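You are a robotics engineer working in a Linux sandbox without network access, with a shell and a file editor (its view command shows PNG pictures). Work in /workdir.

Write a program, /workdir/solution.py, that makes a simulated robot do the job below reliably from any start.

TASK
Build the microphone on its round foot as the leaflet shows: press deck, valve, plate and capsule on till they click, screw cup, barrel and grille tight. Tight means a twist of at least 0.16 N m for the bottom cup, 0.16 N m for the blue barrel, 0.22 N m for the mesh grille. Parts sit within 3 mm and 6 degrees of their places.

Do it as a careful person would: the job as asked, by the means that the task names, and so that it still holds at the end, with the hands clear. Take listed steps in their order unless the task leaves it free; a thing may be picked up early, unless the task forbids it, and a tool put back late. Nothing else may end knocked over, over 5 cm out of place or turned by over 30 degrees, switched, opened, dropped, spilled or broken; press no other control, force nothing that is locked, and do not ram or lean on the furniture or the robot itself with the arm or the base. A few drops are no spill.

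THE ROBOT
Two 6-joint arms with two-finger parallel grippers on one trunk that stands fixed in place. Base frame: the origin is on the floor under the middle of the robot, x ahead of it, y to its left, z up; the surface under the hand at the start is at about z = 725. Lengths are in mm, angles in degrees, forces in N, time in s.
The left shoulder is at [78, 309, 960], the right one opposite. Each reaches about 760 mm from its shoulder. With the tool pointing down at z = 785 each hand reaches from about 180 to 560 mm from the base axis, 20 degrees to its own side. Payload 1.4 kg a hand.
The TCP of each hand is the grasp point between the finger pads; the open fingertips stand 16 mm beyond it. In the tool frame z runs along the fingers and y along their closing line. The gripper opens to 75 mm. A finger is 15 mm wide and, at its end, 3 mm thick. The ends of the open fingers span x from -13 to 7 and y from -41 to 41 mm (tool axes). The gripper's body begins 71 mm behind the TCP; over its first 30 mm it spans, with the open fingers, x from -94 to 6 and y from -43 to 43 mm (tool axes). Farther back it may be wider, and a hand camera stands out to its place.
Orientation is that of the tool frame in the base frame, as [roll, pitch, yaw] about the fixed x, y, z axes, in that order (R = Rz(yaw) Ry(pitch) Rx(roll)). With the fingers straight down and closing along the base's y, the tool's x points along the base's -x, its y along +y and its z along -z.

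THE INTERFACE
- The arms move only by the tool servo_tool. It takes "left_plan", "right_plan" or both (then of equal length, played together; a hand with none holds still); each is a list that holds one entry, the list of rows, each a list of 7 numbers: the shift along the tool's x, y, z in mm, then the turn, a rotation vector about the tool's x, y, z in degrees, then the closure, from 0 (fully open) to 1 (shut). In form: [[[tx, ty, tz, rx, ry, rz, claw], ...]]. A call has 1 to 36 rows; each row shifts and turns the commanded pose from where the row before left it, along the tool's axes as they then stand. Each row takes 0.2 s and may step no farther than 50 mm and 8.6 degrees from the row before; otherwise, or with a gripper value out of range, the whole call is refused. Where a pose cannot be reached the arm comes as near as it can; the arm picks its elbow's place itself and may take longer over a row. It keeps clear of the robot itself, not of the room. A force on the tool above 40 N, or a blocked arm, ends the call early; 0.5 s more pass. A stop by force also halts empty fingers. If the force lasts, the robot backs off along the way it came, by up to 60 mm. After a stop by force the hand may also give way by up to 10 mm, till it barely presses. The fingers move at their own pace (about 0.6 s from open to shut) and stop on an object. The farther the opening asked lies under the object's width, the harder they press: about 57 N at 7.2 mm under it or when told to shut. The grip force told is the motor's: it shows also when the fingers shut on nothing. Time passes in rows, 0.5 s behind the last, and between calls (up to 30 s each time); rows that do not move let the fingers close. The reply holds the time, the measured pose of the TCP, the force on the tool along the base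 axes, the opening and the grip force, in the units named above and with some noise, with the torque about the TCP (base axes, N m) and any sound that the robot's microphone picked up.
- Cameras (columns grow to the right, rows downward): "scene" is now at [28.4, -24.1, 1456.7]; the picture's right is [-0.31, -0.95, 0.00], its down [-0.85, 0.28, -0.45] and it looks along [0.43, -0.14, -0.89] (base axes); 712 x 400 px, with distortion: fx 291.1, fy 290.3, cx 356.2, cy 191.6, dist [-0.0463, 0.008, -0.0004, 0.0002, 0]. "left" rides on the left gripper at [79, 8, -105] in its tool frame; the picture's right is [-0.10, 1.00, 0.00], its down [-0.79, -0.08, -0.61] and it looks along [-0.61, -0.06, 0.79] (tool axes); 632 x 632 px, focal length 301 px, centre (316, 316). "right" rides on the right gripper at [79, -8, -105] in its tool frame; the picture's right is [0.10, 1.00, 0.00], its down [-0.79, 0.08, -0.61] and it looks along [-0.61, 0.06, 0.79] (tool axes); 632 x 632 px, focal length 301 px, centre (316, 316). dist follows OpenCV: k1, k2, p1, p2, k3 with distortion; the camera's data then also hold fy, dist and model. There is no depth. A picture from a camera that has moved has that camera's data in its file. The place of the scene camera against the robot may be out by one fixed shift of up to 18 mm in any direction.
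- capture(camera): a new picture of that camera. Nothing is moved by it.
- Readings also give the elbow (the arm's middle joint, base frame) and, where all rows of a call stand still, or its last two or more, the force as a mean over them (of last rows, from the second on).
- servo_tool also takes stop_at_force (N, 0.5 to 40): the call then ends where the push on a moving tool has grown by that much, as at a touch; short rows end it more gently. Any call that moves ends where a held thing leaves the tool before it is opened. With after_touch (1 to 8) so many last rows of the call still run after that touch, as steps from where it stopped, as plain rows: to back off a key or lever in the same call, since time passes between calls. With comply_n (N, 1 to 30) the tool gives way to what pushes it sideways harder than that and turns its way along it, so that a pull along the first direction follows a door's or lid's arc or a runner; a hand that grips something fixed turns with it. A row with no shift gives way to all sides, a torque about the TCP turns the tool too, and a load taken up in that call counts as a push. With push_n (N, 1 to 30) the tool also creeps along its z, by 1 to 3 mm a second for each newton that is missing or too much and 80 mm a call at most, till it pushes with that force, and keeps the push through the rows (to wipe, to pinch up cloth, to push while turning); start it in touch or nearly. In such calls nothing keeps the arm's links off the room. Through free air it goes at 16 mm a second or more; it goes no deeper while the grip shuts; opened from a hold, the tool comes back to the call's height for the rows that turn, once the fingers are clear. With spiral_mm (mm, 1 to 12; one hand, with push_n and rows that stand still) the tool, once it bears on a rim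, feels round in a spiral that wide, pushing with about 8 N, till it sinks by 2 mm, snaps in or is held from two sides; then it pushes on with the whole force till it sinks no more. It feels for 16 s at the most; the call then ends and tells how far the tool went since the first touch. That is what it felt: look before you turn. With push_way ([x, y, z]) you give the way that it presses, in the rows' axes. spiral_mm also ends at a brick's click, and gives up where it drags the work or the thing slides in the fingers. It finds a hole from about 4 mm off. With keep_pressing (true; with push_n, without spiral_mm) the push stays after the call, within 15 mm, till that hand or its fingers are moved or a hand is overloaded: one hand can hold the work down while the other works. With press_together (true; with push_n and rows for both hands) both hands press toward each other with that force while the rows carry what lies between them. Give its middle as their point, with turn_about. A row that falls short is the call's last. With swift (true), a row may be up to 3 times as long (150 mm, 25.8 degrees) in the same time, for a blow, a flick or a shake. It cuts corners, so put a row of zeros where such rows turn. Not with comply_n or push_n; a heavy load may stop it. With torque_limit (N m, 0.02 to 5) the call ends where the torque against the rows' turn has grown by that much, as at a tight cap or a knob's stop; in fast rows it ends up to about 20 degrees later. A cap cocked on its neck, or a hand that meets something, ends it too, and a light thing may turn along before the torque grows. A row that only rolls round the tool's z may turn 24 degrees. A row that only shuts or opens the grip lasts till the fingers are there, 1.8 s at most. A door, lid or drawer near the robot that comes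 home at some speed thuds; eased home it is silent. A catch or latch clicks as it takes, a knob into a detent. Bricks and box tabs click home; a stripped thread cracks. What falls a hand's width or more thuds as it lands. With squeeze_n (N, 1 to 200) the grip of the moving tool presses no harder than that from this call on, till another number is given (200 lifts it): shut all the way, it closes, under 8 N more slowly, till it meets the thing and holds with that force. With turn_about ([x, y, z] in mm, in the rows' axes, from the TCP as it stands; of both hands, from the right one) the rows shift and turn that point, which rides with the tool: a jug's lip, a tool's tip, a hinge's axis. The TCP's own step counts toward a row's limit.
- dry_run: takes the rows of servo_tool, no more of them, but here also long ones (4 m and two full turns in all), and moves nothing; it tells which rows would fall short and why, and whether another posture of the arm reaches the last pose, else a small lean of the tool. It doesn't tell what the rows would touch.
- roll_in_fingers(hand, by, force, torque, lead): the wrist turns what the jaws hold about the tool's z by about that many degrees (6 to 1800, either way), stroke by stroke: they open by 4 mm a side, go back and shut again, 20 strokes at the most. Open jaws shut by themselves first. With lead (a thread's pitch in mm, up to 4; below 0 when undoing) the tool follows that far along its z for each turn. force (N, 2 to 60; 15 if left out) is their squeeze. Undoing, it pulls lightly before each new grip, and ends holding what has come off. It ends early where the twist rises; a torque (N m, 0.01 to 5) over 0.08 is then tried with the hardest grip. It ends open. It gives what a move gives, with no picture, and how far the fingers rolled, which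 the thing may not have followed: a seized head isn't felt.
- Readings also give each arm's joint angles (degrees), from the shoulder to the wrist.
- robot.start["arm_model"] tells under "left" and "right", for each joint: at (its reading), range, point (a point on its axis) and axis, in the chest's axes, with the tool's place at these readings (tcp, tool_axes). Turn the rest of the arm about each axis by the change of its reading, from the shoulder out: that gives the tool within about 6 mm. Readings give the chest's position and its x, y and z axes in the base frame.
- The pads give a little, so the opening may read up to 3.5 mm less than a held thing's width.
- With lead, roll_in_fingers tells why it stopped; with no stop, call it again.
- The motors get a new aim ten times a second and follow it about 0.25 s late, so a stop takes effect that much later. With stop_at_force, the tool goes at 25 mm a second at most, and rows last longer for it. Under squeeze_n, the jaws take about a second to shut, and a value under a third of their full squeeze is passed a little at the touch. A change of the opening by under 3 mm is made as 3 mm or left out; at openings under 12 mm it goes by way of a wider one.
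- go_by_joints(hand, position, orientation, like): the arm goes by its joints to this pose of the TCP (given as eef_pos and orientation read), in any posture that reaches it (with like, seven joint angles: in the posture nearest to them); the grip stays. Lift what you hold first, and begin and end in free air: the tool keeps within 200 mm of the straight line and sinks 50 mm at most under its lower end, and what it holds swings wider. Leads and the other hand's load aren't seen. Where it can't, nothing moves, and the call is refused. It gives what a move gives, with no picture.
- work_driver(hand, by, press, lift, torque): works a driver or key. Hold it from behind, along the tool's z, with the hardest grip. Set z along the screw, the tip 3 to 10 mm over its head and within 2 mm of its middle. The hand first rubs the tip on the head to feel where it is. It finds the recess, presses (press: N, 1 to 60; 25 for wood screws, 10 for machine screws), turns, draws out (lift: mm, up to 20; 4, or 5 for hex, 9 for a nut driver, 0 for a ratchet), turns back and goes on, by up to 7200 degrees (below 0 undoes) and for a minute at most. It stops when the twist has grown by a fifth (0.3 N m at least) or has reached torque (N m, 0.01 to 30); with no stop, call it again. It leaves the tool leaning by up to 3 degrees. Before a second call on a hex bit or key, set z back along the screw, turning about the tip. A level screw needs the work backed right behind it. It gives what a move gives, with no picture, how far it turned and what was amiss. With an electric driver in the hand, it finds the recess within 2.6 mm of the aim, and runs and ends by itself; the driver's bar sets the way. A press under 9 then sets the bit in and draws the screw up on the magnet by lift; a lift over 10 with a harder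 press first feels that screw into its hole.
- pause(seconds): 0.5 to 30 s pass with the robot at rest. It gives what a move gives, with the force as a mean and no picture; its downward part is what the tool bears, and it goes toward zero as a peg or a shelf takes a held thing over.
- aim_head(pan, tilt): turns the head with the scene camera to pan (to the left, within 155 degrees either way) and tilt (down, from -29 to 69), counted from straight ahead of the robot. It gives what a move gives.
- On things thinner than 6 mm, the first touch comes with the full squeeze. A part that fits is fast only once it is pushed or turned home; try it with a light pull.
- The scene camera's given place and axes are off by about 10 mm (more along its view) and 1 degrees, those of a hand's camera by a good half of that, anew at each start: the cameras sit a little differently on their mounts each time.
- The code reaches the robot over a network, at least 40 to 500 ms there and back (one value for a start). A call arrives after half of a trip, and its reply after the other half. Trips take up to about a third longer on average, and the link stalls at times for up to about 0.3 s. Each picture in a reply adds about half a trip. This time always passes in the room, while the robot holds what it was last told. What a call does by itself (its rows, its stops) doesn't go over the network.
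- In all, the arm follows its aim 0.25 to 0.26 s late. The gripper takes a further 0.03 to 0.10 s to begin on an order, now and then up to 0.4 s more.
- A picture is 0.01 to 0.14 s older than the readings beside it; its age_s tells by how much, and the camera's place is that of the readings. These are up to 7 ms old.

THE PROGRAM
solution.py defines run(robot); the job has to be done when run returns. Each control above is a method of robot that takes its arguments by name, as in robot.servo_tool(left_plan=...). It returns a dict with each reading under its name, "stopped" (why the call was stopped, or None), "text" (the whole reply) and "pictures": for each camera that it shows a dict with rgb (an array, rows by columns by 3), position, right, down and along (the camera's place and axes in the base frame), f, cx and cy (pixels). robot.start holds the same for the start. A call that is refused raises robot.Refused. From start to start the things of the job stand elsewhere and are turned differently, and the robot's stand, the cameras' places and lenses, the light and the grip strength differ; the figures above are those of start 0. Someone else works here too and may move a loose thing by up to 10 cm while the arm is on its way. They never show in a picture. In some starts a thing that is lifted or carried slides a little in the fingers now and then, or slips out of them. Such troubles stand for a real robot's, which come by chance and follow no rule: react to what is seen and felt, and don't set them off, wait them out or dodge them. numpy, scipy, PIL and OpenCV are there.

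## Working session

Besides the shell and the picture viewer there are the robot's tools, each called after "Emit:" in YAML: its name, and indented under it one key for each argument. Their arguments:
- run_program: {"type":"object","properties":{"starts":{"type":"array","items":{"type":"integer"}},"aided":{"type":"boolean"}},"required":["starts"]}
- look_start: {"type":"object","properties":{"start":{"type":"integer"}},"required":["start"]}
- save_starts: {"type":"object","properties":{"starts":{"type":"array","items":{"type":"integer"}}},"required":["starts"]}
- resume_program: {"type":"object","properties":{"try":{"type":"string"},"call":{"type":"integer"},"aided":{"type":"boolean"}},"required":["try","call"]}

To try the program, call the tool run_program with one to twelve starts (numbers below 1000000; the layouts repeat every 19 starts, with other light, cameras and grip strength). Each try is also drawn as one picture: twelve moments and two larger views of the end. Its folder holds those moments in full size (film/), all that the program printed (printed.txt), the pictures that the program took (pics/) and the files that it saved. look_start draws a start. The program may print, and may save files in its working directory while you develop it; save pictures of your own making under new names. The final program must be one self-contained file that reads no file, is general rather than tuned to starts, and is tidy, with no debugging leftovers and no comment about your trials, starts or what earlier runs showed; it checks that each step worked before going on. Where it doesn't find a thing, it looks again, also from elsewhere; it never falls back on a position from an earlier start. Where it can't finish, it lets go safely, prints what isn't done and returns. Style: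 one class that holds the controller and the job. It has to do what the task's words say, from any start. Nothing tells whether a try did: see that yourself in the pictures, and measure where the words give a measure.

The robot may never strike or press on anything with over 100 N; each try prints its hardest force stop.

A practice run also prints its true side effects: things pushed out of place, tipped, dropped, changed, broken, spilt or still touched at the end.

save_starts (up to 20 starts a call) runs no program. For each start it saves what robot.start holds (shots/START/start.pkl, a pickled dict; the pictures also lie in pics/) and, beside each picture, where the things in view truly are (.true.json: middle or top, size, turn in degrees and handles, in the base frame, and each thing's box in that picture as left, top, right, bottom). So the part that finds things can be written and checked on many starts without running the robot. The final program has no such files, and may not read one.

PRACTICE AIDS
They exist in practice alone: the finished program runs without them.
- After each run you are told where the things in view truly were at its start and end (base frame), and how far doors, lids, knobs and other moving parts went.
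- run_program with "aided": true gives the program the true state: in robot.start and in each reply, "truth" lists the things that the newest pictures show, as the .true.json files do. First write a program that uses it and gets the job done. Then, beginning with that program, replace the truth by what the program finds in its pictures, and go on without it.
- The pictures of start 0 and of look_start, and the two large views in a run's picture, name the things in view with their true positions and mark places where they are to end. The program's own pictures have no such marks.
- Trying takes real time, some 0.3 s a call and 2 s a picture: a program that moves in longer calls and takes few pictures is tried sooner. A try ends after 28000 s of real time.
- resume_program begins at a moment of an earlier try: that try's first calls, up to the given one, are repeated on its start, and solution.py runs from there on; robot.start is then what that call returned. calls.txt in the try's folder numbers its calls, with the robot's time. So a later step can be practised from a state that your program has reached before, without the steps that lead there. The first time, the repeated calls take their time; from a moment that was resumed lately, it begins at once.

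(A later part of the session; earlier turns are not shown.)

```bash
cd /workdir; ls -la . src dev runs; wc -l src/*.py; cat src/a_geo.py src/b_solid.py
```

```text
.:
total 44
drwxr-xr-x  8 agent agent  4096 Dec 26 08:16 .
drwxr-xr-x 22 root  root   4096 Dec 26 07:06 ..
drwxr-xr-x  2 agent agent  4096 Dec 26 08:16 dev
drwxr-xr-x  2 agent agent  4096 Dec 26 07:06 pics
drwxr-xr-x  8 agent agent  4096 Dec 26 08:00 runs
drwxr-xr-x 21 agent agent  4096 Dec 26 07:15 shots
-rw-r--r--  1 agent agent 10502 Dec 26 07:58 solution.py
drwxr-xr-x  2 agent agent  4096 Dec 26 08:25 src
drwxr-xr-x  3 agent agent  4096 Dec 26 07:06 start0

dev:
total 68
drwxr-xr-x 2 agent agent 4096 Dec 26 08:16 .
drwxr-xr-x 8 agent agent 4096 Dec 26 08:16 ..
-rw-r--r-- 1 agent agent 4703 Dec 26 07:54 ba.py
-rw-r--r-- 1 agent agent 1865 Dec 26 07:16 base0.py
-rw-r--r-- 1 agent agent 4203 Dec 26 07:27 base1.py
-rw-r--r-- 1 agent agent 5588 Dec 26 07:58 exp1.py
-rw-r--r-- 1 agent agent 2428 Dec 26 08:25 lib.py
-rw-r--r-- 1 agent agent 4629 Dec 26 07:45 off.py
-rw-r--r-- 1 agent agent 3509 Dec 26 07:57 p_head.py
-rw-r--r-- 1 agent agent 3014 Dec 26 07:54 shapes.py
-rw-r--r-- 1 agent agent 7226 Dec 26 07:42 vis.py
-rw-r--r-- 1 agent agent  636 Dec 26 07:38 viz.py

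runs:
total 32
drwxr-xr-x 8 agent agent 4096 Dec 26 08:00 .
drwxr-xr-x 8 agent agent 4096 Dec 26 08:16 ..
drwxr-xr-x 4 agent agent 4096 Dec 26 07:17 002_start0
drwxr-xr-x 4 agent agent 4096 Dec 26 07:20 003_start0
drwxr-xr-x 4 agent agent 4096 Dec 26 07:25 004_start0
drwxr-xr-x 4 agent agent 4096 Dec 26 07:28 005_start0
drwxr-xr-x 4 agent agent 4096 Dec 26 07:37 006_start0
drwxr-xr-x 4 agent agent 4096 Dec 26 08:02 007_start0

src:
total 72
drwxr-xr-x 2 agent agent 4096 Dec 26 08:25 .
drwxr-xr-x 8 agent agent 4096 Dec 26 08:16 ..
-rw-r--r-- 1 agent agent 7477 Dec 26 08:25 a_geo.py
-rw-r--r-- 1 agent agent 5965 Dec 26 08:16 b_solid.py
-rw-r--r-- 1 agent agent 7232 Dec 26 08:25 c_parts.py
-rw-r--r-- 1 agent agent 7281 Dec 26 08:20 d_vision.py
-rw-r--r-- 1 agent agent 9243 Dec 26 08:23 m_est.py
-rw-r--r-- 1 agent agent 9335 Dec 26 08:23 n_move.py
-rw-r--r-- 1 agent agent 7120 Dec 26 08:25 o_plan.py
  200 src/a_geo.py
  111 src/b_solid.py
  108 src/c_parts.py
  143 src/d_vision.py
  191 src/m_est.py
  165 src/n_move.py
  118 src/o_plan.py
 1036 total
"""Builds the valve microphone on its round foot, as the leaflet shows.

The hand cameras find the parts by fitting edge models of them. The same fits feed a Kalman filter
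that learns how far the arms and cameras truly are from their readings. Grasps and paths are
searched against the same models. Lengths are in mm, angles in degrees, forces in N.
"""
from types import SimpleNamespace as Record

import cv2
import numpy as np
from scipy.spatial import ConvexHull
from scipy.spatial.transform import Rotation

HANDS = ("left", "right")
OTHER = {"left": "right", "right": "left"}
UP = np.array([0.0, 0.0, 1.0])
DOWN = np.diag([-1.0, 1.0, -1.0])
RAD = np.pi / 180
TABLE_Z = 725.0


# ---------------------------------------------------------------- geometry

def length(v):
    return np.linalg.norm(v, axis=-1)


def unit(v):
    return v / (length(v)[..., None] + 1e-12)


def skew(v):
    return np.array([[0, -v[2], v[1]], [v[2], 0, -v[0]], [-v[1], v[0], 0]])


def turn(axis, degrees):
    K = skew(np.eye(3)["xyz".index(axis)] if isinstance(axis, str) else unit(axis))
    angle = np.asarray(degrees, float)[..., None, None] * RAD
    return np.eye(3) + np.sin(angle) * K + (1 - np.cos(angle)) * (K @ K)


def frame(R=np.eye(3), p=(0, 0, 0)):
    T = np.zeros(np.broadcast_shapes(np.shape(R)[:-2], np.shape(p)[:-1]) + (4, 4))
    T[..., :3, :3], T[..., :3, 3], T[..., 3, 3] = R, p, 1
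    return T


def rise(height):
    return frame(p=np.multiply.outer(height, UP))


def spin(degrees):
    return frame(turn("z", degrees))


def inv(T):
    back = np.swapaxes(T[..., :3, :3], -1, -2)
    return frame(back, -(back @ T[..., :3, 3:])[..., 0])


def apply(T, points):
    if np.ndim(points) == 1:
        return T[..., :3, :3] @ points + T[..., :3, 3]
    return points @ np.swapaxes(T[..., :3, :3], -1, -2) + T[..., None, :3, 3]


def nudge(x):
    """The pose change given by a shift and a rotation vector."""
    return frame(cv2.Rodrigues(np.array(x[3:6], float))[0], x[:3])


def gap(T0, T1):
    """The shift and rotation vector, in base axes, that lead from T0 to T1."""
    return np.r_[T1[:3, 3] - T0[:3, 3], Rotation.from_matrix(T1[:3, :3] @ T0[:3, :3].T).as_rotvec()]


def blend(T0, T1, share):
    d = np.multiply.outer(share, gap(T0, T1))
    return frame(Rotation.from_rotvec(d[..., 3:]).as_matrix() @ T0[:3, :3], T0[:3, 3] + d[..., :3])


def adjoint(T):
    """Takes a small motion given in the frame T to the outer frame."""
    R = T[:3, :3]
    return np.block([[R, skew(T[:3, 3]) @ R], [np.zeros((3, 3)), R]])


def lean(a, b=UP):
    return np.degrees(np.arccos(np.clip((unit(a) * unit(b)).sum(-1), -1, 1)))


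def swing(a, b):
    """The smallest rotation that takes direction a to direction b."""
    return turn(np.cross(a, b) + [1e-9, 0, 0], lean(a, b))


def heading(v):
    return np.degrees(np.arctan2(v[..., 1], v[..., 0]))


def spread(shift, angle):
    """A pose covariance from the standard deviations of its shifts and angles."""
    return np.diag(np.r_[np.broadcast_to(shift, 3), np.broadcast_to(angle, 3) * RAD] ** 2)


# ---------------------------------------------------------------- the arms

SHOULDERS = {"left": np.array([60.0, 300, 960]), "right": np.array([60.0, -300, 960])}
LINKS = np.array([(0, 0, 0), (20, 0, 0), (0, 0, 264), (245, 0, 60), (74, 0, 0), (0, 0, 0)], float)
AXES = "zyyyzx"
FLANGE = frame(turn("y", 90), (166.3, 0, -44))
LIMITS = np.array([(-140, -88, -88, -88, -88, -118), (140, 118, 85, 88, 88, 118)], float)
DEAD_BAND = np.array([0.27, 0.6, 0.65, 0.6, 0.6, 0.5])
STIFFNESS = np.array([80, 80, 80, 10, 10, 10]) * 1000 * RAD
DRIFT = spread(0.4, 0.1)
MOUNTS = {"left": nudge(np.r_[79, 8, -105, np.radians([-28.43, -31.37, 91.83])]),
          "right": nudge(np.r_[79, -8, -105, np.radians([-30.58, -27.78, 81.13])])}


def link_frames(hand, q):
    """The frames of the six links and of the tool."""
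    frames = [frame(p=SHOULDERS[hand])]
    for i, axis in enumerate(AXES):
        frames.append(frames[-1] @ frame(turn(axis, q[..., i]), LINKS[i]))
    return frames[1:] + [frames[-1] @ FLANGE]


def forward(hand, q):
    return link_frames(hand, q)[-1]


def inverse(hand, T):
    """The joint angles for a tool pose; NaN where it is out of reach."""
    W = T @ inv(FLANGE)
    wrist = W[..., :3, 3] - SHOULDERS[hand]
    R = turn("z", -heading(wrist)) @ W[..., :3, :3]
    pitch = np.arctan2(-R[..., 2, 0], R[..., 0, 0])
    out = length(wrist[..., :2]) - LINKS[1, 0] - LINKS[4, 0] * np.cos(pitch)
    up = wrist[..., 2] + LINKS[4, 0] * np.sin(pitch)
    upper, fore = length(LINKS[2:4])
    bend = (out ** 2 + up ** 2 - upper ** 2 - fore ** 2) / (2 * upper * fore)
    bend = np.arccos(np.where(np.abs(bend) < 1, bend, np.nan))
    shoulder = np.arctan2(out, up) - np.arctan2(fore * np.sin(bend), upper + fore * np.cos(bend))
    elbow = bend - np.arctan2(LINKS[3, 0], LINKS[3, 2])
    return np.degrees(np.stack([heading(wrist) * RAD, shoulder, elbow, pitch - shoulder - elbow,
                                np.arcsin(np.clip(R[..., 1, 0], -1, 1)),
                                np.arctan2(-R[..., 1, 2], R[..., 1, 1])], -1))


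def twists(hand, q):
    """The tool's motion about the base origin for one radian of each joint, joint by joint."""
    frames = link_frames(hand, q)
    axes = np.stack([T[..., :3, "xyz".index(a)] for T, a in zip(frames, AXES)], -2)
    points = np.stack([T[..., :3, 3] for T in frames[:6]], -2)
    return np.concatenate([np.cross(points, axes), axes], -1)


def joint_torques(hand, q, point, force):
    """The torques, in N mm, with which the joints exert a force at a point given in tool axes."""
    moment = np.cross(apply(forward(hand, q), np.asarray(point, float)), force)
    wrench = np.concatenate(np.broadcast_arrays(force, moment), -1)
    return (twists(hand, q) @ wrench[..., None])[..., 0]


def sag_levers(hand, q):
    """The lever of the hand's own weight about each joint, in units of 100 mm."""
    return joint_torques(hand, q, (-35, 0, -90), -UP) / 100


def joint_room(q):
    """How many degrees the joints are from their nearest limit."""
    return np.nan_to_num(np.minimum(q - LIMITS[0], LIMITS[1] - q).min(-1), nan=-90)


def tool_pose(hand, point, yaw=0, tilt=0):
    """A tool pose that is yawed from the line to the shoulder, then tilted forward from straight down."""
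    away = heading(np.asarray(point, float) - SHOULDERS[hand])
    return frame(turn("z", away + yaw) @ turn("y", -np.asarray(tilt)) @ DOWN, point)


def fill(corners, step):
    """Postures along straight joint moves between the corners."""
    pieces = [np.linspace(a, b, int(np.abs(b - a).max() / step) + 2)[1:] for a, b in zip(corners, corners[1:])]
    return np.vstack([corners[0], *pieces])


def paced(hand, path, step):
    """One posture of a path for each row: about a step apart, with a soft start and stop."""
    moves = length(np.diff(forward(hand, path)[:, :3, 3], axis=0))
    turns = np.diff(path, axis=0) @ [[1, 0, 0], [0, 1, 0], [0, 1, 0], [0, 1, 0], [0, 0, 1], [-1, 0, 0]]
    effort = np.maximum(np.maximum(moves / step, length(turns) / 7.5), np.abs(np.diff(path, axis=0)).max(1) / 9)
    gone = np.cumsum(np.r_[0, effort + 1e-6])
    speeds = np.r_[0.5, np.ones(int(gone[-1])), 0.5, 0.2]
    return np.c_[[np.interp(np.cumsum(speeds) / speeds.sum() * gone[-1], gone, joint) for joint in path.T]].T


REST = {hand: inverse(hand, tool_pose(hand, (300, SHOULDERS[hand][1] * 1.25, 960), tilt=5)) for hand in HANDS}
ARMS_APART = 45
WORK_ROOM = 105


# ---------------------------------------------------------------- solid models

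CELL = 0.25


def lathe(profile, pose=np.eye(4), clear=False):
    """A turned body. Its profile lists radius, height and how well a crease there shows."""
    corners = np.array([(*v, 1)[:3] for v in profile], float)
    steps = np.roll(corners[:, :2], -1, 0) - corners[:, :2]
    normals = unit(steps[:, ::-1] * [1, -1])
    rings, sides = [], []
    for k, corner in enumerate(corners):
        if corner[0] > 0:
            n = int(np.clip(corner[0] * 4, 12, 140))
            angles = (np.arange(n) + 0.37 * k) * 2 * np.pi / n
            rings.append(np.c_[angles, np.tile([*corner, *normals[k - 1], *normals[k]], (n, 1))])
        if normals[k, 0] > 0.05:
            n = max(1, int(length(steps[k]) / 1.6))
            along = np.outer((np.arange(n) + 0.5) / n, steps[k])
            sides.append(np.c_[corner[:2] + along, np.tile(normals[k], (n, 1))])
    radius, low, high = corners[:, 0].max(), corners[:, 1].min(), corners[:, 1].max()
    inside = np.zeros((int((high - low + 16) / CELL), int((radius + 8) / CELL)), np.uint8)
    polygon = np.round((corners[:, :2] - [0, low - 8]) / CELL * 16 - 8).astype(np.int32)
    cv2.fillPoly(inside, [polygon], 1, shift=4)
    field = (cv2.distanceTransform(1 - inside, cv2.DIST_L2, 5) - cv2.distanceTransform(inside, cv2.DIST_L2, 5))
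    return Record(planes=None, pose=pose, back=inv(pose), rings=np.vstack(rings), sides=np.vstack(sides),
                  field=(field + inside) * CELL, low=low - 8, clear=clear, shows=True,
                  middle=apply(pose, UP * (low + high) / 2), radius=np.hypot(radius, (high - low) / 2))


def convex(corners, crease=1.0, shows=True, step=1.6):
    """The convex body spanned by the corners. One that doesn't show only hides what lies behind it."""
    corners = np.array(corners, float)
    hull = ConvexHull(corners)
    edges = []
    for i, j in ((i, j) for i, near in enumerate(hull.neighbors) for j in near if i < j):
        a, b = corners[np.intersect1d(hull.simplices[i], hull.simplices[j])]
        angle, n = lean(hull.equations[i, :3], hull.equations[j, :3]), max(1, int(length(b - a) / step))
        if angle > 0.5:
            points = a + np.outer((np.arange(n) + 0.5) / n, b - a)
            edges.append(np.c_[points, np.tile([*unit(b - a), i, j, crease * (angle > 30)], (n, 1))])
    middle = (corners.min(0) + corners.max(0)) / 2
    return Record(planes=hull.equations, edges=np.vstack(edges), clear=False, shows=shows,
                  middle=middle, radius=length(corners - middle).max())


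def box(xs, ys, zs, **options):
    return convex([(x, y, z) for x in xs for y in ys for z in zs], **options)


def body_distance(body, points):
    """The distance of points from a body, below zero inside it."""
    if body.planes is not None:
        return (points @ body.planes[:, :3].T + body.planes[:, 3]).max(-1)
    local = points @ body.back[:3, :3].T + body.back[:3, 3]
    row, column = (local[..., 2] - body.low) / CELL, np.hypot(local[..., 0], local[..., 1]) / CELL
    i, j = np.clip(row, 0, len(body.field) - 1), np.minimum(column, body.field.shape[1] - 1)
    return body.field[i.astype(int), j.astype(int)] + np.hypot(row - i, column - j) * CELL


def body_edges(body, eye):
    """The points, directions and weights of the creases and contours that a body turns to the eye."""
    if body.planes is not None:
        facing = body.planes[:, :3] @ eye + body.planes[:, 3] > 0
        first, second = facing[body.edges[:, 6:8].astype(int)].T
        return body.edges[:, :3], body.edges[:, 3:6], np.where(first != second, 1, first * body.edges[:, 8])
    x, y, height = apply(body.back, eye)
    angle, r, z, crease, r0, z0, r1, z1 = body.rings.T
    c, s = np.cos(angle), np.sin(angle)
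    out = x * c + y * s - r
    first, second = r0 * out + z0 * (height - z) > 0, r1 * out + z1 * (height - z) > 0
    edges = [np.c_[r * c, r * s, z, -s, c, 0 * s, np.where(first != second, 1, first * crease)]]
    r, z, nr, nz = body.sides.T
    grazing = (nr * r + nz * (z - height)) / (nr * np.hypot(x, y) + 1e-9)
    for side in (-1, 1):
        angle = np.arctan2(y, x) + side * np.arccos(np.clip(grazing, -1, 1))
        c, s = np.cos(angle), np.sin(angle)
        edges.append(np.c_[r * c, r * s, z, -nz * c, -nz * s, nr, np.abs(grazing) < 1])
    edges = np.vstack(edges)
    return apply(body.pose, edges[:, :3]), edges[:, 3:6] @ body.pose[:3, :3].T, edges[:, 6]


def hidden(shape, points, eye):
    """Which points the bodies of a shape hide from the eye."""
    rays, result = unit(eye - points), np.zeros(len(points), bool)
    for body in shape:
        nearest = ((body.middle - points) * rays).sum(1)
        chord = body.radius ** 2 - ((points + nearest[:, None] * rays - body.middle) ** 2).sum(1)
        k = np.flatnonzero((chord > 0) & (nearest > -body.radius) & ~result)
        if body.clear or not len(k):
            continue
        if body.planes is not None:
            slope = rays[k] @ body.planes[:, :3].T + 1e-9
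            meet = -(points[k] @ body.planes[:, :3].T + body.planes[:, 3] + 0.15) / slope
            leave = np.minimum(np.where(slope > 0, meet, np.inf).min(1), length(eye - points[k]))
            result[k] = np.where(slope < 0, meet, 0).max(1).clip(0) < leave
        else:
            enter, leave = (nearest[k] - np.sqrt(chord[k])).clip(0), nearest[k] + np.sqrt(chord[k])
            ahead = enter[:, None] + np.outer(leave - enter, np.linspace(0.06, 1, 40) ** 1.6)
            result[k] = body_distance(body, points[k, None] + ahead[..., None] * rays[k, None]).min(1) < -0.2
    return result


def outline(shape, eye):
    """The edges of a shape that can be seen from the eye."""
    points, directions, weights = map(np.concatenate, zip(*(body_edges(b, eye) for b in shape if b.shows)))
    k = np.flatnonzero(weights > 0)
    k = k[~hidden(shape, points[k], eye)]
    return points[k], directions[k], weights[k]
```

```bash
cd /workdir; cat src/c_parts.py src/d_vision.py
```

```text
# ---------------------------------------------------------------- the things of the job

ROUND = ("foot", "cup", "transformer", "valve", "barrel", "plate", "ring", "grille", "windscreen")

SHAPES = {
    "board": [box((-150, 150), (-340, 340), (11.9, 12), crease=0, step=6),
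              box((-150, 150), (-340, 340), (0, 11.9), shows=False, step=60)],
    "foot": [lathe([(0, 0), (60, 0), (62, 2, 0), (62, 7, .5), (52.3, 14.3, .3), (8, 19.7, .2), (8, 34.8, .2),
                    (12.6, 34.8), (12.6, 40.4), (4.6, 40.4, .3), (4.6, 47.5, .3), (3.5, 49), (0, 49)])],
    "cup": [lathe([(0, 0), (16, 0), (23.5, 5.3), (23.5, 18), (19.8, 18, .5), (19.8, 27, .3), (19.3, 28),
                   (15.4, 28), (14.7, 27, .3), (14.7, 18), (0, 18)])],
    "transformer": [lathe([(0, 0), (13.2, 0), (13.9, .8, 0), (13.9, 12.1), (13.9, 18.3), (13.9, 21, .3),
                           (13, 22, .5), (0, 22)])],
    "deck": [lathe([(0, 0), (19.4, 0), (19.4, 15.3), (0, 15.3)]),
             lathe([(5.3, 15.3), (9, 15.3), (9, 22.3), (5.8, 22.3)], frame(p=(0, -8, 0))),
             *(box((s * 10.2, s * 15.2), (4.2, 12.4), (15.3, 29.5), crease=.5) for s in (-1, 1))],
    "valve": [lathe([(0, 5.1), (8.9, 5.1), (8.9, 34.2, 0), (6.2, 37.5, 0), (1.6, 39.4, 0), (1.2, 42, 0), (0, 42)],
                    clear=True),
              lathe([(0, 10), (7.4, 10), (7.4, 10.9), (4.5, 10.9, .3), (4.5, 27.3, .3), (7.4, 27.3), (7.4, 28.2),
                     (0, 28.2)])],
    "card": [box((-12, 12), (-.8, .8), (0, 60)), box((-5, 5), (-4, 4), (18, 26), crease=.5)],
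    "barrel": [lathe([(21.5, 0), (23.5, 0), (23.5, 3.1), (23.5, 5.2), (23.5, 84), (23.5, 86), (23.5, 90.5),
                      (20.5, 90.5), (19.7, 108), (16.7, 108), (16.7, 100), (21.5, 88)])],
    "plate": [lathe([(0, 0), (15.1, 0), (15.1, 5.6), (19.4, 5.6), (19.4, 14.5), (2.7, 14.5), (2.7, 21.5, .5),
                     (2, 23, .5), (0, 23)])],
    "capsule": [lathe([(3.4, 0), (8.8, 0), (8.8, 10.6), (3.4, 10.6)]),
                lathe([(0, -5), (14.9, -5), (14.9, 5), (0, 5)], frame(turn("x", 90), (0, 0, 25)))],
    "ring": [lathe([(22, 0), (24.4, 0), (24.9, .6, 0), (24.9, 8.4, .3), (24.4, 9, .5), (22, 9, .5),
                    (21.3, 8.4, .3), (21.3, .6, 0)])],
    "grille": [lathe([(21.6, 0), (23.5, 0), (23.5, 12.4), (23.2, 52.4), (23.5, 56), (20.9, 59.9, 0),
                      (13.9, 64.2, 0), (6, 65.7, 0), (0, 66), (0, 12.7), (21.6, 12.7)])],
    "windscreen": [lathe([(23, 0), (30, 0), (30, 47, 0), (27.8, 53.8), (0, 53.8), (0, 45), (23, 45)])],
}

# How each part is handled. grips: height on its axis and tool z of the pinch, best first; slant: the
# most that the tool may stand off the part's axis as it is fitted; seat: the height of its underside
# over the foot's; entry: how far above the seat it first meets the work; over: how far above the seat
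# it is clear of it.
PARTS = {
    "foot": Record(width=25.2, grips=[(37.6, 3)], slant=50),
    "cup": Record(width=47, grips=[(12, 8), (13, 10.5)], slant=0, seat=40.4, entry=8.6, over=9),
    "transformer": Record(width=27.8, grips=[(17, 11), (19, 11), (12, 8)], slant=40, seat=58.4, entry=10, over=10),
    "deck": Record(width=38.8, grips=[(8.5, 9.5), (10.5, 10.5), (11.5, 11.5)], slant=25, seat=68.4, entry=12, over=12),
    "valve": Record(width=17.8, grips=[(26, 6), (24, 10), (24, 11.7)], slant=70, seat=83.7, entry=7, over=15),
    "card": Record(width=1.6, grips=[(54, 8)], slant=20, seat=83.7, entry=14.2, over=42),
    "barrel": Record(width=47, grips=[(76, 2), (66, 2), (54, 2)], slant=0, seat=58.4, entry=10, over=86),
    "plate": Record(width=38.8, grips=[(11.5, 11.5), (12.5, 12.5), (10, 9)], slant=15, seat=160.8, entry=5.6, over=6),
    "capsule": Record(width=29.8, grips=[(25, 7), (25, 11.5), (25, 13.5)], slant=90, seat=175.3, entry=8.5, over=9),
    "ring": Record(width=49.8, grips=[(5.5, 12), (7, 12.5), (8, 13)], slant=25, seat=148.9, entry=17.5, over=67),
    "grille": Record(width=47, grips=[(30, 3), (40, 3)], slant=0, seat=157.9, entry=8.5, over=58),
    "windscreen": Record(width=60, grips=[(24, 3), (34, 3)], slant=20, seat=179, entry=45, over=45),
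}

# Sections of a finger: tool z, far and near tool x, thickness.
FINGER = [(16, -5.95, 5.95, 2.76), (-11.1, -26.2, 6.2, 7.5), (-45, -47.3, 7.1, 21.1)]


def gripper(width):
    """The fingers at an opening, and what else of the hand can hide things."""
    bodies = [convex([(x, side * (width / 2 + y), z) for z, far, near, thick in FINGER[k:k + 2]
                      for x, y in ((far, 0), (near, 0), (near, thick), (far, thick / 3))], crease=0)
              for side in (-1, 1) for k in (0, 1)]
    for body in bodies:
        body.edges = body.edges[(np.abs(body.edges[:, 5]) > 0.1) | (body.edges[:, 2] > 15)]
    roots = [box((-80, 10), (s * width / 2, s * (width / 2 + 26)), (-72, -44), shows=False) for s in (-1, 1)]
    return bodies + roots + [box((-94, 10), (-48, 48), (-200, -54), shows=False)]


# Balls that cover a finger (x, y from its pad, z, radius) and the rest of the hand, camera included.
FINGER_BALLS = np.array([(x, r, z, r) for z, far, r in ((14.6, -5.5, 1.4), (9, -9, 2), (2, -14, 2.6), (-8, -20, 3.6),
                                                        (-22, -29, 6), (-38, -42, 9), (-56, -78, 12))
                         for x in np.linspace(far, 6.5 - r, 3 + (z < -50))])
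HAND_BALLS = np.array([*((x, y, -86, 18) for x in (-78, -44, -10) for y in (-28, 0, 28)),
                       *((x, 0, -64, 9) for x in (-72, -48, -24, -2)),
                       (-44, 0, -120, 35), (-44, 0, -166, 42), (84, 0, -111, 21), (50, 0, -128, 9), (15, 0, -143, 9)])
ARM_BALLS = [(1, (0, 0, 130), 45), (2, (0, 0, 0), 55), (2, (80, 0, 55), 42), (2, (160, 0, 60), 40),
             (3, (0, 0, 0), 42), (3, (70, 0, 60), 42)]

# What stands around the board: the robot's own platform, the leaflet, and the clutter on both sides.
SURROUNDINGS = [box((-200, 178), (-420, 420), (600, 895)), box((745, 900), (-400, 400), (600, 1050)),
                box((330, 760), (350, 700), (600, 800)), box((330, 760), (-700, -392), (600, 756))]


def model(shape):
    """A shape with points spread over its surface and a ball that holds it."""
    points = []
    for body in shape:
        if body.planes is None:
            angle, r, z = body.rings[:, :3].T
            points.append(apply(body.pose, np.c_[r * np.cos(angle), r * np.sin(angle), z]))
            points += [apply(body.pose @ spin(a), np.insert(body.sides[::3, :2], 1, 0, 1)) for a in range(0, 360, 45)]
        else:
            points.append(body.edges[:, :3])
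    points = np.vstack(points)
    middle = (points.min(0) + points.max(0)) / 2
    return Record(shape=shape, middle=middle, radius=length(points - middle).max(), height=points[:, 2].max(),
                  skin=points[np.unique(np.round(points / 6), axis=0, return_index=True)[1]])


def shape_distance(shape, points, limit):
    """The distances of points from a shape, as far as they are under the limit."""
    result = np.full(points.shape[:-1], float(limit))
    for body in shape:
        near = ((points - body.middle) ** 2).sum(-1) < (body.radius + limit) ** 2
        result[near] = np.minimum(result[near], body_distance(body, points[near]))
    return result


# ---------------------------------------------------------------- matching models to pictures

def make_view(rgb, focal, centre):
    smooth = cv2.GaussianBlur(rgb.astype(np.float32), (0, 0), 0.7)
    gx, gy = cv2.Scharr(smooth, -1, 1, 0) / 32, cv2.Scharr(smooth, -1, 0, 1) / 32
    grain = np.percentile(length(gx[::5, ::5]), 30)
    return Record(rgb=rgb, focal=focal, centre=centre, gx=gx, gy=gy, floor=max(3, 4 * grain) ** 2, maps=None)


def blueness(rgb):
    return rgb[..., 2].astype(np.float32) - rgb[..., 0]


def blue_view(view, shrink):
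    """A smaller copy of a view that shows only where blue meets wood."""
    grey = cv2.resize(blueness(view.rgb).clip(-40, 40), None, fx=1 / shrink, fy=1 / shrink, interpolation=cv2.INTER_AREA)
    small = make_view(np.dstack([grey] * 3), view.focal / shrink, (view.centre + 0.5) / shrink - 0.5)
    small.floor = 150
    return Record(**{**vars(view), **vars(small)})


def project(view, points):
    return view.centre + view.focal * points[..., :2] / np.maximum(points[..., 2:], 1)


def in_picture(view, points):
    return (points[..., 2] > 30) & (np.abs(project(view, points) - view.centre) < view.centre - 5).all(-1)


def edge_normals(points, directions):
    along = unit(directions[..., :2] * points[..., 2:] - points[..., :2] * directions[..., 2:])
    return along[..., ::-1] * [-1, 1]


def edge_maps(view):
    """For each of eight directions, how much more edge there is at a pixel than around it."""
    if view.maps is None:
        xx, xy, yy = ((a * b).sum(2) for a, b in ((view.gx, view.gx), (view.gx, view.gy), (view.gy, view.gy)))
        maps = []
        for angle in np.arange(8) * np.pi / 8:
            c, s = np.float32(np.cos(angle)), np.float32(np.sin(angle))
            across = c * c * xx + 2 * c * s * xy + s * s * yy
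            strength = across / (across + np.float32(1.5 * view.floor) + 6 * (xx + yy - across))
            maps.append(cv2.GaussianBlur(strength, (0, 0), 1.2) - cv2.blur(strength, (17, 17)))
        view.maps = np.array(maps)
    return view.maps


def map_scores(view, pixels, normals):
    maps = edge_maps(view)
    way = np.round(np.arctan2(normals[..., 1], normals[..., 0]) * 8 / np.pi).astype(int) % 8
    u, v = np.moveaxis(np.clip(pixels + 0.5, 0, 2 * view.centre).astype(int), -1, 0)
    return maps[way, v, u]


def edge_marks(view, pixels, normals, reach):
    """The offsets and strengths of the clearest picture edges along each normal."""
    offsets = np.arange(-reach, reach + 0.1, 0.5)
    at = (pixels[:, None] + offsets[:, None] * normals[:, None]).astype(np.float32)
    gx, gy = (cv2.remap(g, at, None, cv2.INTER_CUBIC) for g in (view.gx, view.gy))
    nx, ny = normals[:, None, :1], normals[:, None, 1:]
    across, along = length(gx * nx + gy * ny).astype(np.float32), length(gy * nx - gx * ny)[:, 1:-1]
    before, peak, after = across[:, :-2], across[:, 1:-1], across[:, 2:]
    strength = peak ** 2 / (peak ** 2 + view.floor + 4 * along ** 2) * ((peak >= before) & (peak > after))
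    strength *= np.sqrt(peak / (cv2.dilate(across, np.ones((1, 13), np.uint8))[:, 1:-1] + 1e-6))
    offsets = offsets[1:-1] + (0.25 * (before - after) / np.minimum(before - 2 * peak + after, -1e-6)).clip(-1, 1)
    best = np.argsort(-strength, 1)[:, :4]
    return np.take_along_axis(offsets, best, 1), np.take_along_axis(strength, best, 1)


def visible_edges(view, shape, pose, blockers):
    """The outline of a shape at a pose in the camera's frame, less what the blockers hide."""
    points, directions, weights = outline(shape, inv(pose)[:3, 3])
    k = np.flatnonzero(in_picture(view, apply(pose, points)))
    for other, other_pose in blockers:
        back = inv(other_pose)
        k = k[~hidden(other, apply(back @ pose, points[k]), back[:3, 3])]
    return points[k], directions[k], weights[k]


def pixel_slopes(view, pose, points, normals):
    """How far the points' pixels move along the normals for a small motion of their shape."""
    seen = apply(pose, points)
    slopes = view.focal / seen[:, 2:] * np.c_[normals, -(normals * seen[:, :2]).sum(1) / seen[:, 2]] @ pose[:3, :3]
    return np.c_[slopes, np.cross(points, slopes)]


def coarse_shift(view, pose, prior, points, directions, weights):
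    """The likeliest motion of a shape that moves its whole outline onto the picture's edges."""
    slopes = pixel_slopes(view, pose, np.tile(points.mean(0), (2, 1)), np.eye(2))
    doubt = slopes @ prior @ slopes.T + np.eye(2)
    reach = min(int(3.5 * np.sqrt(doubt.diagonal().max())), 45)
    shifts = np.mgrid[-reach:reach + 1, -reach:reach + 1].reshape(2, -1).T
    k = slice(None, None, len(points) // 120 + 1)
    seen = apply(pose, points[k])
    normals = edge_normals(seen, directions[k] @ pose[:3, :3].T)
    scores = map_scores(view, project(view, seen) + shifts[:, None], normals) @ weights[k] / weights[k].sum()
    scores -= 0.004 * (shifts @ np.linalg.inv(doubt) * shifts).sum(1)
    return prior @ slopes.T @ np.linalg.solve(doubt, shifts[scores.argmax()])


def match(view, shape, pose, prior, blockers=(), blurs=(2.5, 1.5, 1.0, 0.8)):
    """Fits a shape near a pose in the camera's frame; None if too little of it is in view."""
    points, directions, weights = visible_edges(view, shape, pose, blockers)
    if weights.sum() < 15:
        return None
    x, firmness = coarse_shift(view, pose, prior, points, directions, weights), np.linalg.inv(prior)
    for stage, blur in enumerate(blurs):
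        moved = pose @ nudge(x)
        if stage % 2 == 0:
            points, directions, weights = visible_edges(view, shape, moved, blockers)
            if weights.sum() < 15:
                return None
        seen = apply(moved, points)
        normals = edge_normals(seen, directions @ moved[:3, :3].T)
        offsets, strengths = edge_marks(view, project(view, seen), normals, int(2.5 * blur + 2))
        slopes, start = pixel_slopes(view, moved, points, normals), x
        trust = weights * np.minimum(1, 80 / seen[:, 2]) / (0.5 * blur) ** 2
        for _ in range(4):
            misses = offsets - (slopes @ (x - start))[:, None]
            pulls = strengths * np.exp(-0.5 * (misses / blur) ** 2)
            share = trust / (pulls.sum(1) + 0.12)
            information = slopes.T * (share * pulls.sum(1)) @ slopes
            x = x + np.linalg.solve(information + firmness, slopes.T @ (share * (pulls * misses).sum(1)) - firmness @ x)
    return Record(x=x, information=information, score=pulls.max(1) @ weights / weights.sum(),
                  size=weights.sum(), surprise=x @ firmness @ x)


def model_doubt(pose, points):
    """The covariance that flaws of the model and the lens leave in a fit of these points."""
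    middle, eye = points.mean(0), inv(pose)[:3, 3]
    distance, extent = length(eye - middle), np.sqrt(points.var(0).sum())
    flaw = 0.1 + distance / 2000
    to_shape = adjoint(frame(swing(UP, eye - middle), middle))
    return to_shape @ spread(flaw * np.array([1, 1, distance / extent]), 1.5 * flaw / extent / RAD) @ to_shape.T


def level_spread(pose, middle, shift, angle):
    """A covariance given along the base axes about a point of a thing, in the thing's own frame."""
    to_shape = adjoint(frame(pose[:3, :3].T, middle))
    return to_shape @ spread(shift, angle) @ to_shape.T
```

```bash
cd /workdir; cat src/m_est.py
```

```text
class MicrophoneBuilder:
    """The controller of both arms, and the job."""

    def __init__(self, robot):
        self.robot = robot
        self.arms = {hand: Record(slot=30 * k, errors=np.zeros((5, 6)), q=None, way=np.zeros(6), bias=np.zeros(6),
                                  closure=0.0, held=None, load=0.0, in_step=False)
                     for k, hand in enumerate(HANDS)}
        self.things = {}
        self.cov = self.arm_covariance()
        self.read(robot.start)
        for arm in self.arms.values():
            arm.aim = arm.q

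    # ------------------------------------------------------------ where the arms and things truly are

    @staticmethod
    def arm_covariance():
        """Each arm's errors: its base, joint zeros, joint sag, camera mount and what changes with the posture."""
        sigmas = []
        for free in (0.001, 1.4):
            sigmas += [12 * free, 12 * free, 12, *(RAD * np.array([0.7, 0.7, 0.7 * free])),
                       0.5 * free, 0.7, 1, 3, 2.5, 2.5, 0.001, 0.05, 0.1, 0.5, 0.5, 0.3,
                       4.5, 4.5, 4.5, *[0.55 * RAD] * 3, *np.sqrt(DRIFT.diagonal())]
        return np.diag(np.square(sigmas))

    def read(self, reply):
        self.reply = reply
        for hand, arm in self.arms.items():
            T = frame(Rotation.from_euler("xyz", reply[hand + "_orientation"], degrees=True).as_matrix(),
                      reply[hand + "_eef_pos"])
            q = inverse(hand, T)
            if arm.q is not None:
                self.fade_drift(hand, np.exp(-np.abs(q - arm.q).max() / 15))
            arm.q, arm.width, arm.force = q, reply[hand + "_gripper_width"], np.array(reply[hand + "_force"])

    def fade_drift(self, hand, kept):
        arm = self.arms[hand]
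        k = slice(arm.slot + 24, arm.slot + 30)
        arm.errors[4] *= kept
        self.cov[k] *= kept
        self.cov[:, k] *= kept
        self.cov[k, k] += (1 - kept ** 2) * DRIFT

    def base(self, hand):
        return frame(p=SHOULDERS[hand]) @ nudge(self.arms[hand].errors[0]) @ frame(p=-SHOULDERS[hand])

    def bent(self, hand, q):
        """By how much the links stand off the joint readings."""
        arm = self.arms[hand]
        return arm.errors[1] + arm.errors[2] * sag_levers(hand, q) * (1 + arm.load / 10)

    def tool(self, hand, q=None):
        q = self.arms[hand].q if q is None else q
        return self.base(hand) @ forward(hand, q + self.bent(hand, q)) @ nudge(self.arms[hand].errors[4])

    def joints_for(self, hand, T):
        """The joint readings at which the tool truly has the pose T."""
        errors = self.arms[hand].errors
        q = inverse(hand, inv(self.base(hand)) @ T @ inv(nudge(errors[4])))
        return q - self.bent(hand, q - errors[1])

    def pose(self, name):
        thing = self.things[name]
        return self.tool(thing.holder) @ thing.pose if thing.holder else thing.pose

    def camera(self, view):
        return self.tool(view.hand, view.q[view.hand]) @ MOUNTS[view.hand] @ nudge(self.arms[view.hand].errors[3])

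    def tool_rows(self, hand, q):
        """How the tool's true pose depends on the filter's state."""
        rows, k = np.zeros((6, len(self.cov))), self.arms[hand].slot
        joints = twists(hand, q + self.bent(hand, q)).T * RAD
        rows[:, k:k + 18] = np.hstack([adjoint(frame(p=SHOULDERS[hand])), joints, joints * sag_levers(hand, q)])
        rows[:, k + 24:k + 30] = adjoint(self.tool(hand, q))
        return rows

    def set_thing(self, name, pose, covariance, holder=None):
        """Starts the estimate of a thing afresh; the pose of a held thing is in the tool's frame."""
        if name not in self.things:
            self.things[name] = Record(slot=len(self.cov), **vars(model(SHAPES[name])))
            self.cov = np.pad(self.cov, (0, 6))
        thing = self.things[name]
        thing.pose, thing.holder, thing.lost = pose, holder, False
        self.cov[thing.slot:thing.slot + 6] = self.cov[:, thing.slot:thing.slot + 6] = 0
        self.add_doubt(name, covariance)

    def add_doubt(self, name, covariance):
        k = slice(self.things[name].slot, self.things[name].slot + 6)
        counts = np.array([1, 1, 1, 1, 1, name not in ROUND])
        self.cov[k, k] += covariance * np.outer(counts, counts)

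    def correct(self, rows, information, pull):
        """A Kalman update, in information form, from a measurement of the rows."""
        shared = self.cov @ rows.T
        gain = shared @ np.linalg.inv(np.eye(len(rows)) + information @ rows @ shared)
        step = gain @ pull
        self.cov -= gain @ information @ shared.T
        self.cov = (self.cov + self.cov.T) / 2
        for arm in self.arms.values():
            arm.errors += step[arm.slot:arm.slot + 30].reshape(5, 6)
        for thing in self.things.values():
            thing.pose = thing.pose @ nudge(step[thing.slot:thing.slot + 6])

    # ------------------------------------------------------------ looking

    def view_of(self, hand, picture):
        view = make_view(picture["rgb"], picture["f"], np.array([picture["cx"], picture["cy"]]) - 0.5)
        view.hand, view.q = hand, {h: arm.q for h, arm in self.arms.items()}
        view.grippers = {h: gripper(arm.width) for h, arm in self.arms.items()}
        return view

    def photograph(self, hand):
        return self.view_of(hand, self.robot.capture(camera=hand)["pictures"][hand])

    def blockers(self, view, name):
        """All that may stand in front of a thing, with poses in the camera's frame."""
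        back = inv(self.camera(view))
        return ([(view.grippers[h], back @ self.tool(h, view.q[h])) for h in HANDS if h != name]
                + [(t.shape, back @ self.pose(n)) for n, t in self.things.items()
                   if n not in (name, "board") and not t.lost])

    def observe(self, view, name, least=0.3):
        """Matches a thing, or the camera's own fingers, and learns from a good match.

        Gives True for a good match, False for a bad one, and None if the thing is out of view."""
        camera, k = self.camera(view), self.arms[view.hand].slot
        rows = -self.tool_rows(view.hand, view.q[view.hand])
        rows[:, k + 18:k + 24] -= adjoint(camera)
        if name in HANDS:
            shape, holder, pose = view.grippers[name], name, self.tool(name, view.q[name])
        else:
            thing = self.things[name]
            shape, holder, pose = thing.shape, thing.holder, self.pose(name)
            rows[:, thing.slot:thing.slot + 6] += adjoint(pose)
        if holder:
            rows += self.tool_rows(holder, view.q[holder])
        rows, seen = adjoint(inv(pose)) @ rows, inv(camera) @ pose
        blockers = self.blockers(view, name)
        points = visible_edges(view, shape, seen, blockers)[0]
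        if len(points) < 20:
            return None
        floor = model_doubt(seen, points)
        prior = rows @ self.cov @ rows.T + floor
        found = view.last = match(view, shape, seen, prior, blockers)
        if found is None:
            return None
        if found.score < least or found.surprise > 25:
            return False
        soften = np.linalg.inv(np.eye(6) + found.information @ floor)
        self.correct(rows, soften @ found.information, soften @ (found.information + np.linalg.inv(prior)) @ found.x)
        return True

    def revisit(self, view):
        """Makes an earlier picture usable: what changes with the posture is unknown for it."""
        self.fade_drift(view.hand, 0)
        return view

    def pixels_of(self, view, points):
        """The pixels of points given in the base frame, and whether the camera sees them past its own hand."""
        back = inv(self.camera(view))
        seen, own = apply(back, points), back @ self.tool(view.hand, view.q[view.hand])
        free = in_picture(view, seen)
        free[free] = ~hidden(view.grippers[view.hand], apply(inv(own), seen[free]), inv(own)[:3, 3])
        return np.clip(project(view, seen) + 0.5, 0, 2 * view.centre).astype(int), free

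    def find_board(self, views):
        """Finds the blue board, whose long edges give the first calibration of both arms."""
        grid = np.stack(np.meshgrid(np.arange(200, 850, 5), np.arange(-550, 500, 5), TABLE_Z, indexing="ij"), -1)
        votes = np.zeros(grid.shape[:2])
        for view in views:
            pixels, free = self.pixels_of(view, grid.reshape(-1, 3))
            votes += (np.tanh(blueness(view.rgb)[pixels[:, 1], pixels[:, 0]] / 15) * free).reshape(votes.shape)
        fits = cv2.blur(np.tanh(votes), (136, 60), borderType=cv2.BORDER_CONSTANT)
        if fits.max() < 0.4:
            return False
        pose = frame(p=grid.reshape(-1, 3)[fits.argmax()])
        for shrink in (4, 2, 1):
            self.cov = self.arm_covariance()
            self.things = {}
            self.set_thing("board", pose, spread([15, 15, 0], [0, 0, 1.5]))
            for view in views:
                if shrink == 4:
                    self.observe(self.revisit(view), view.hand)
                self.observe(self.revisit(blue_view(view, shrink)), "board")
            pose = self.things["board"].pose
        for view in views:
            self.observe(self.revisit(view), view.hand)
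        return True
```

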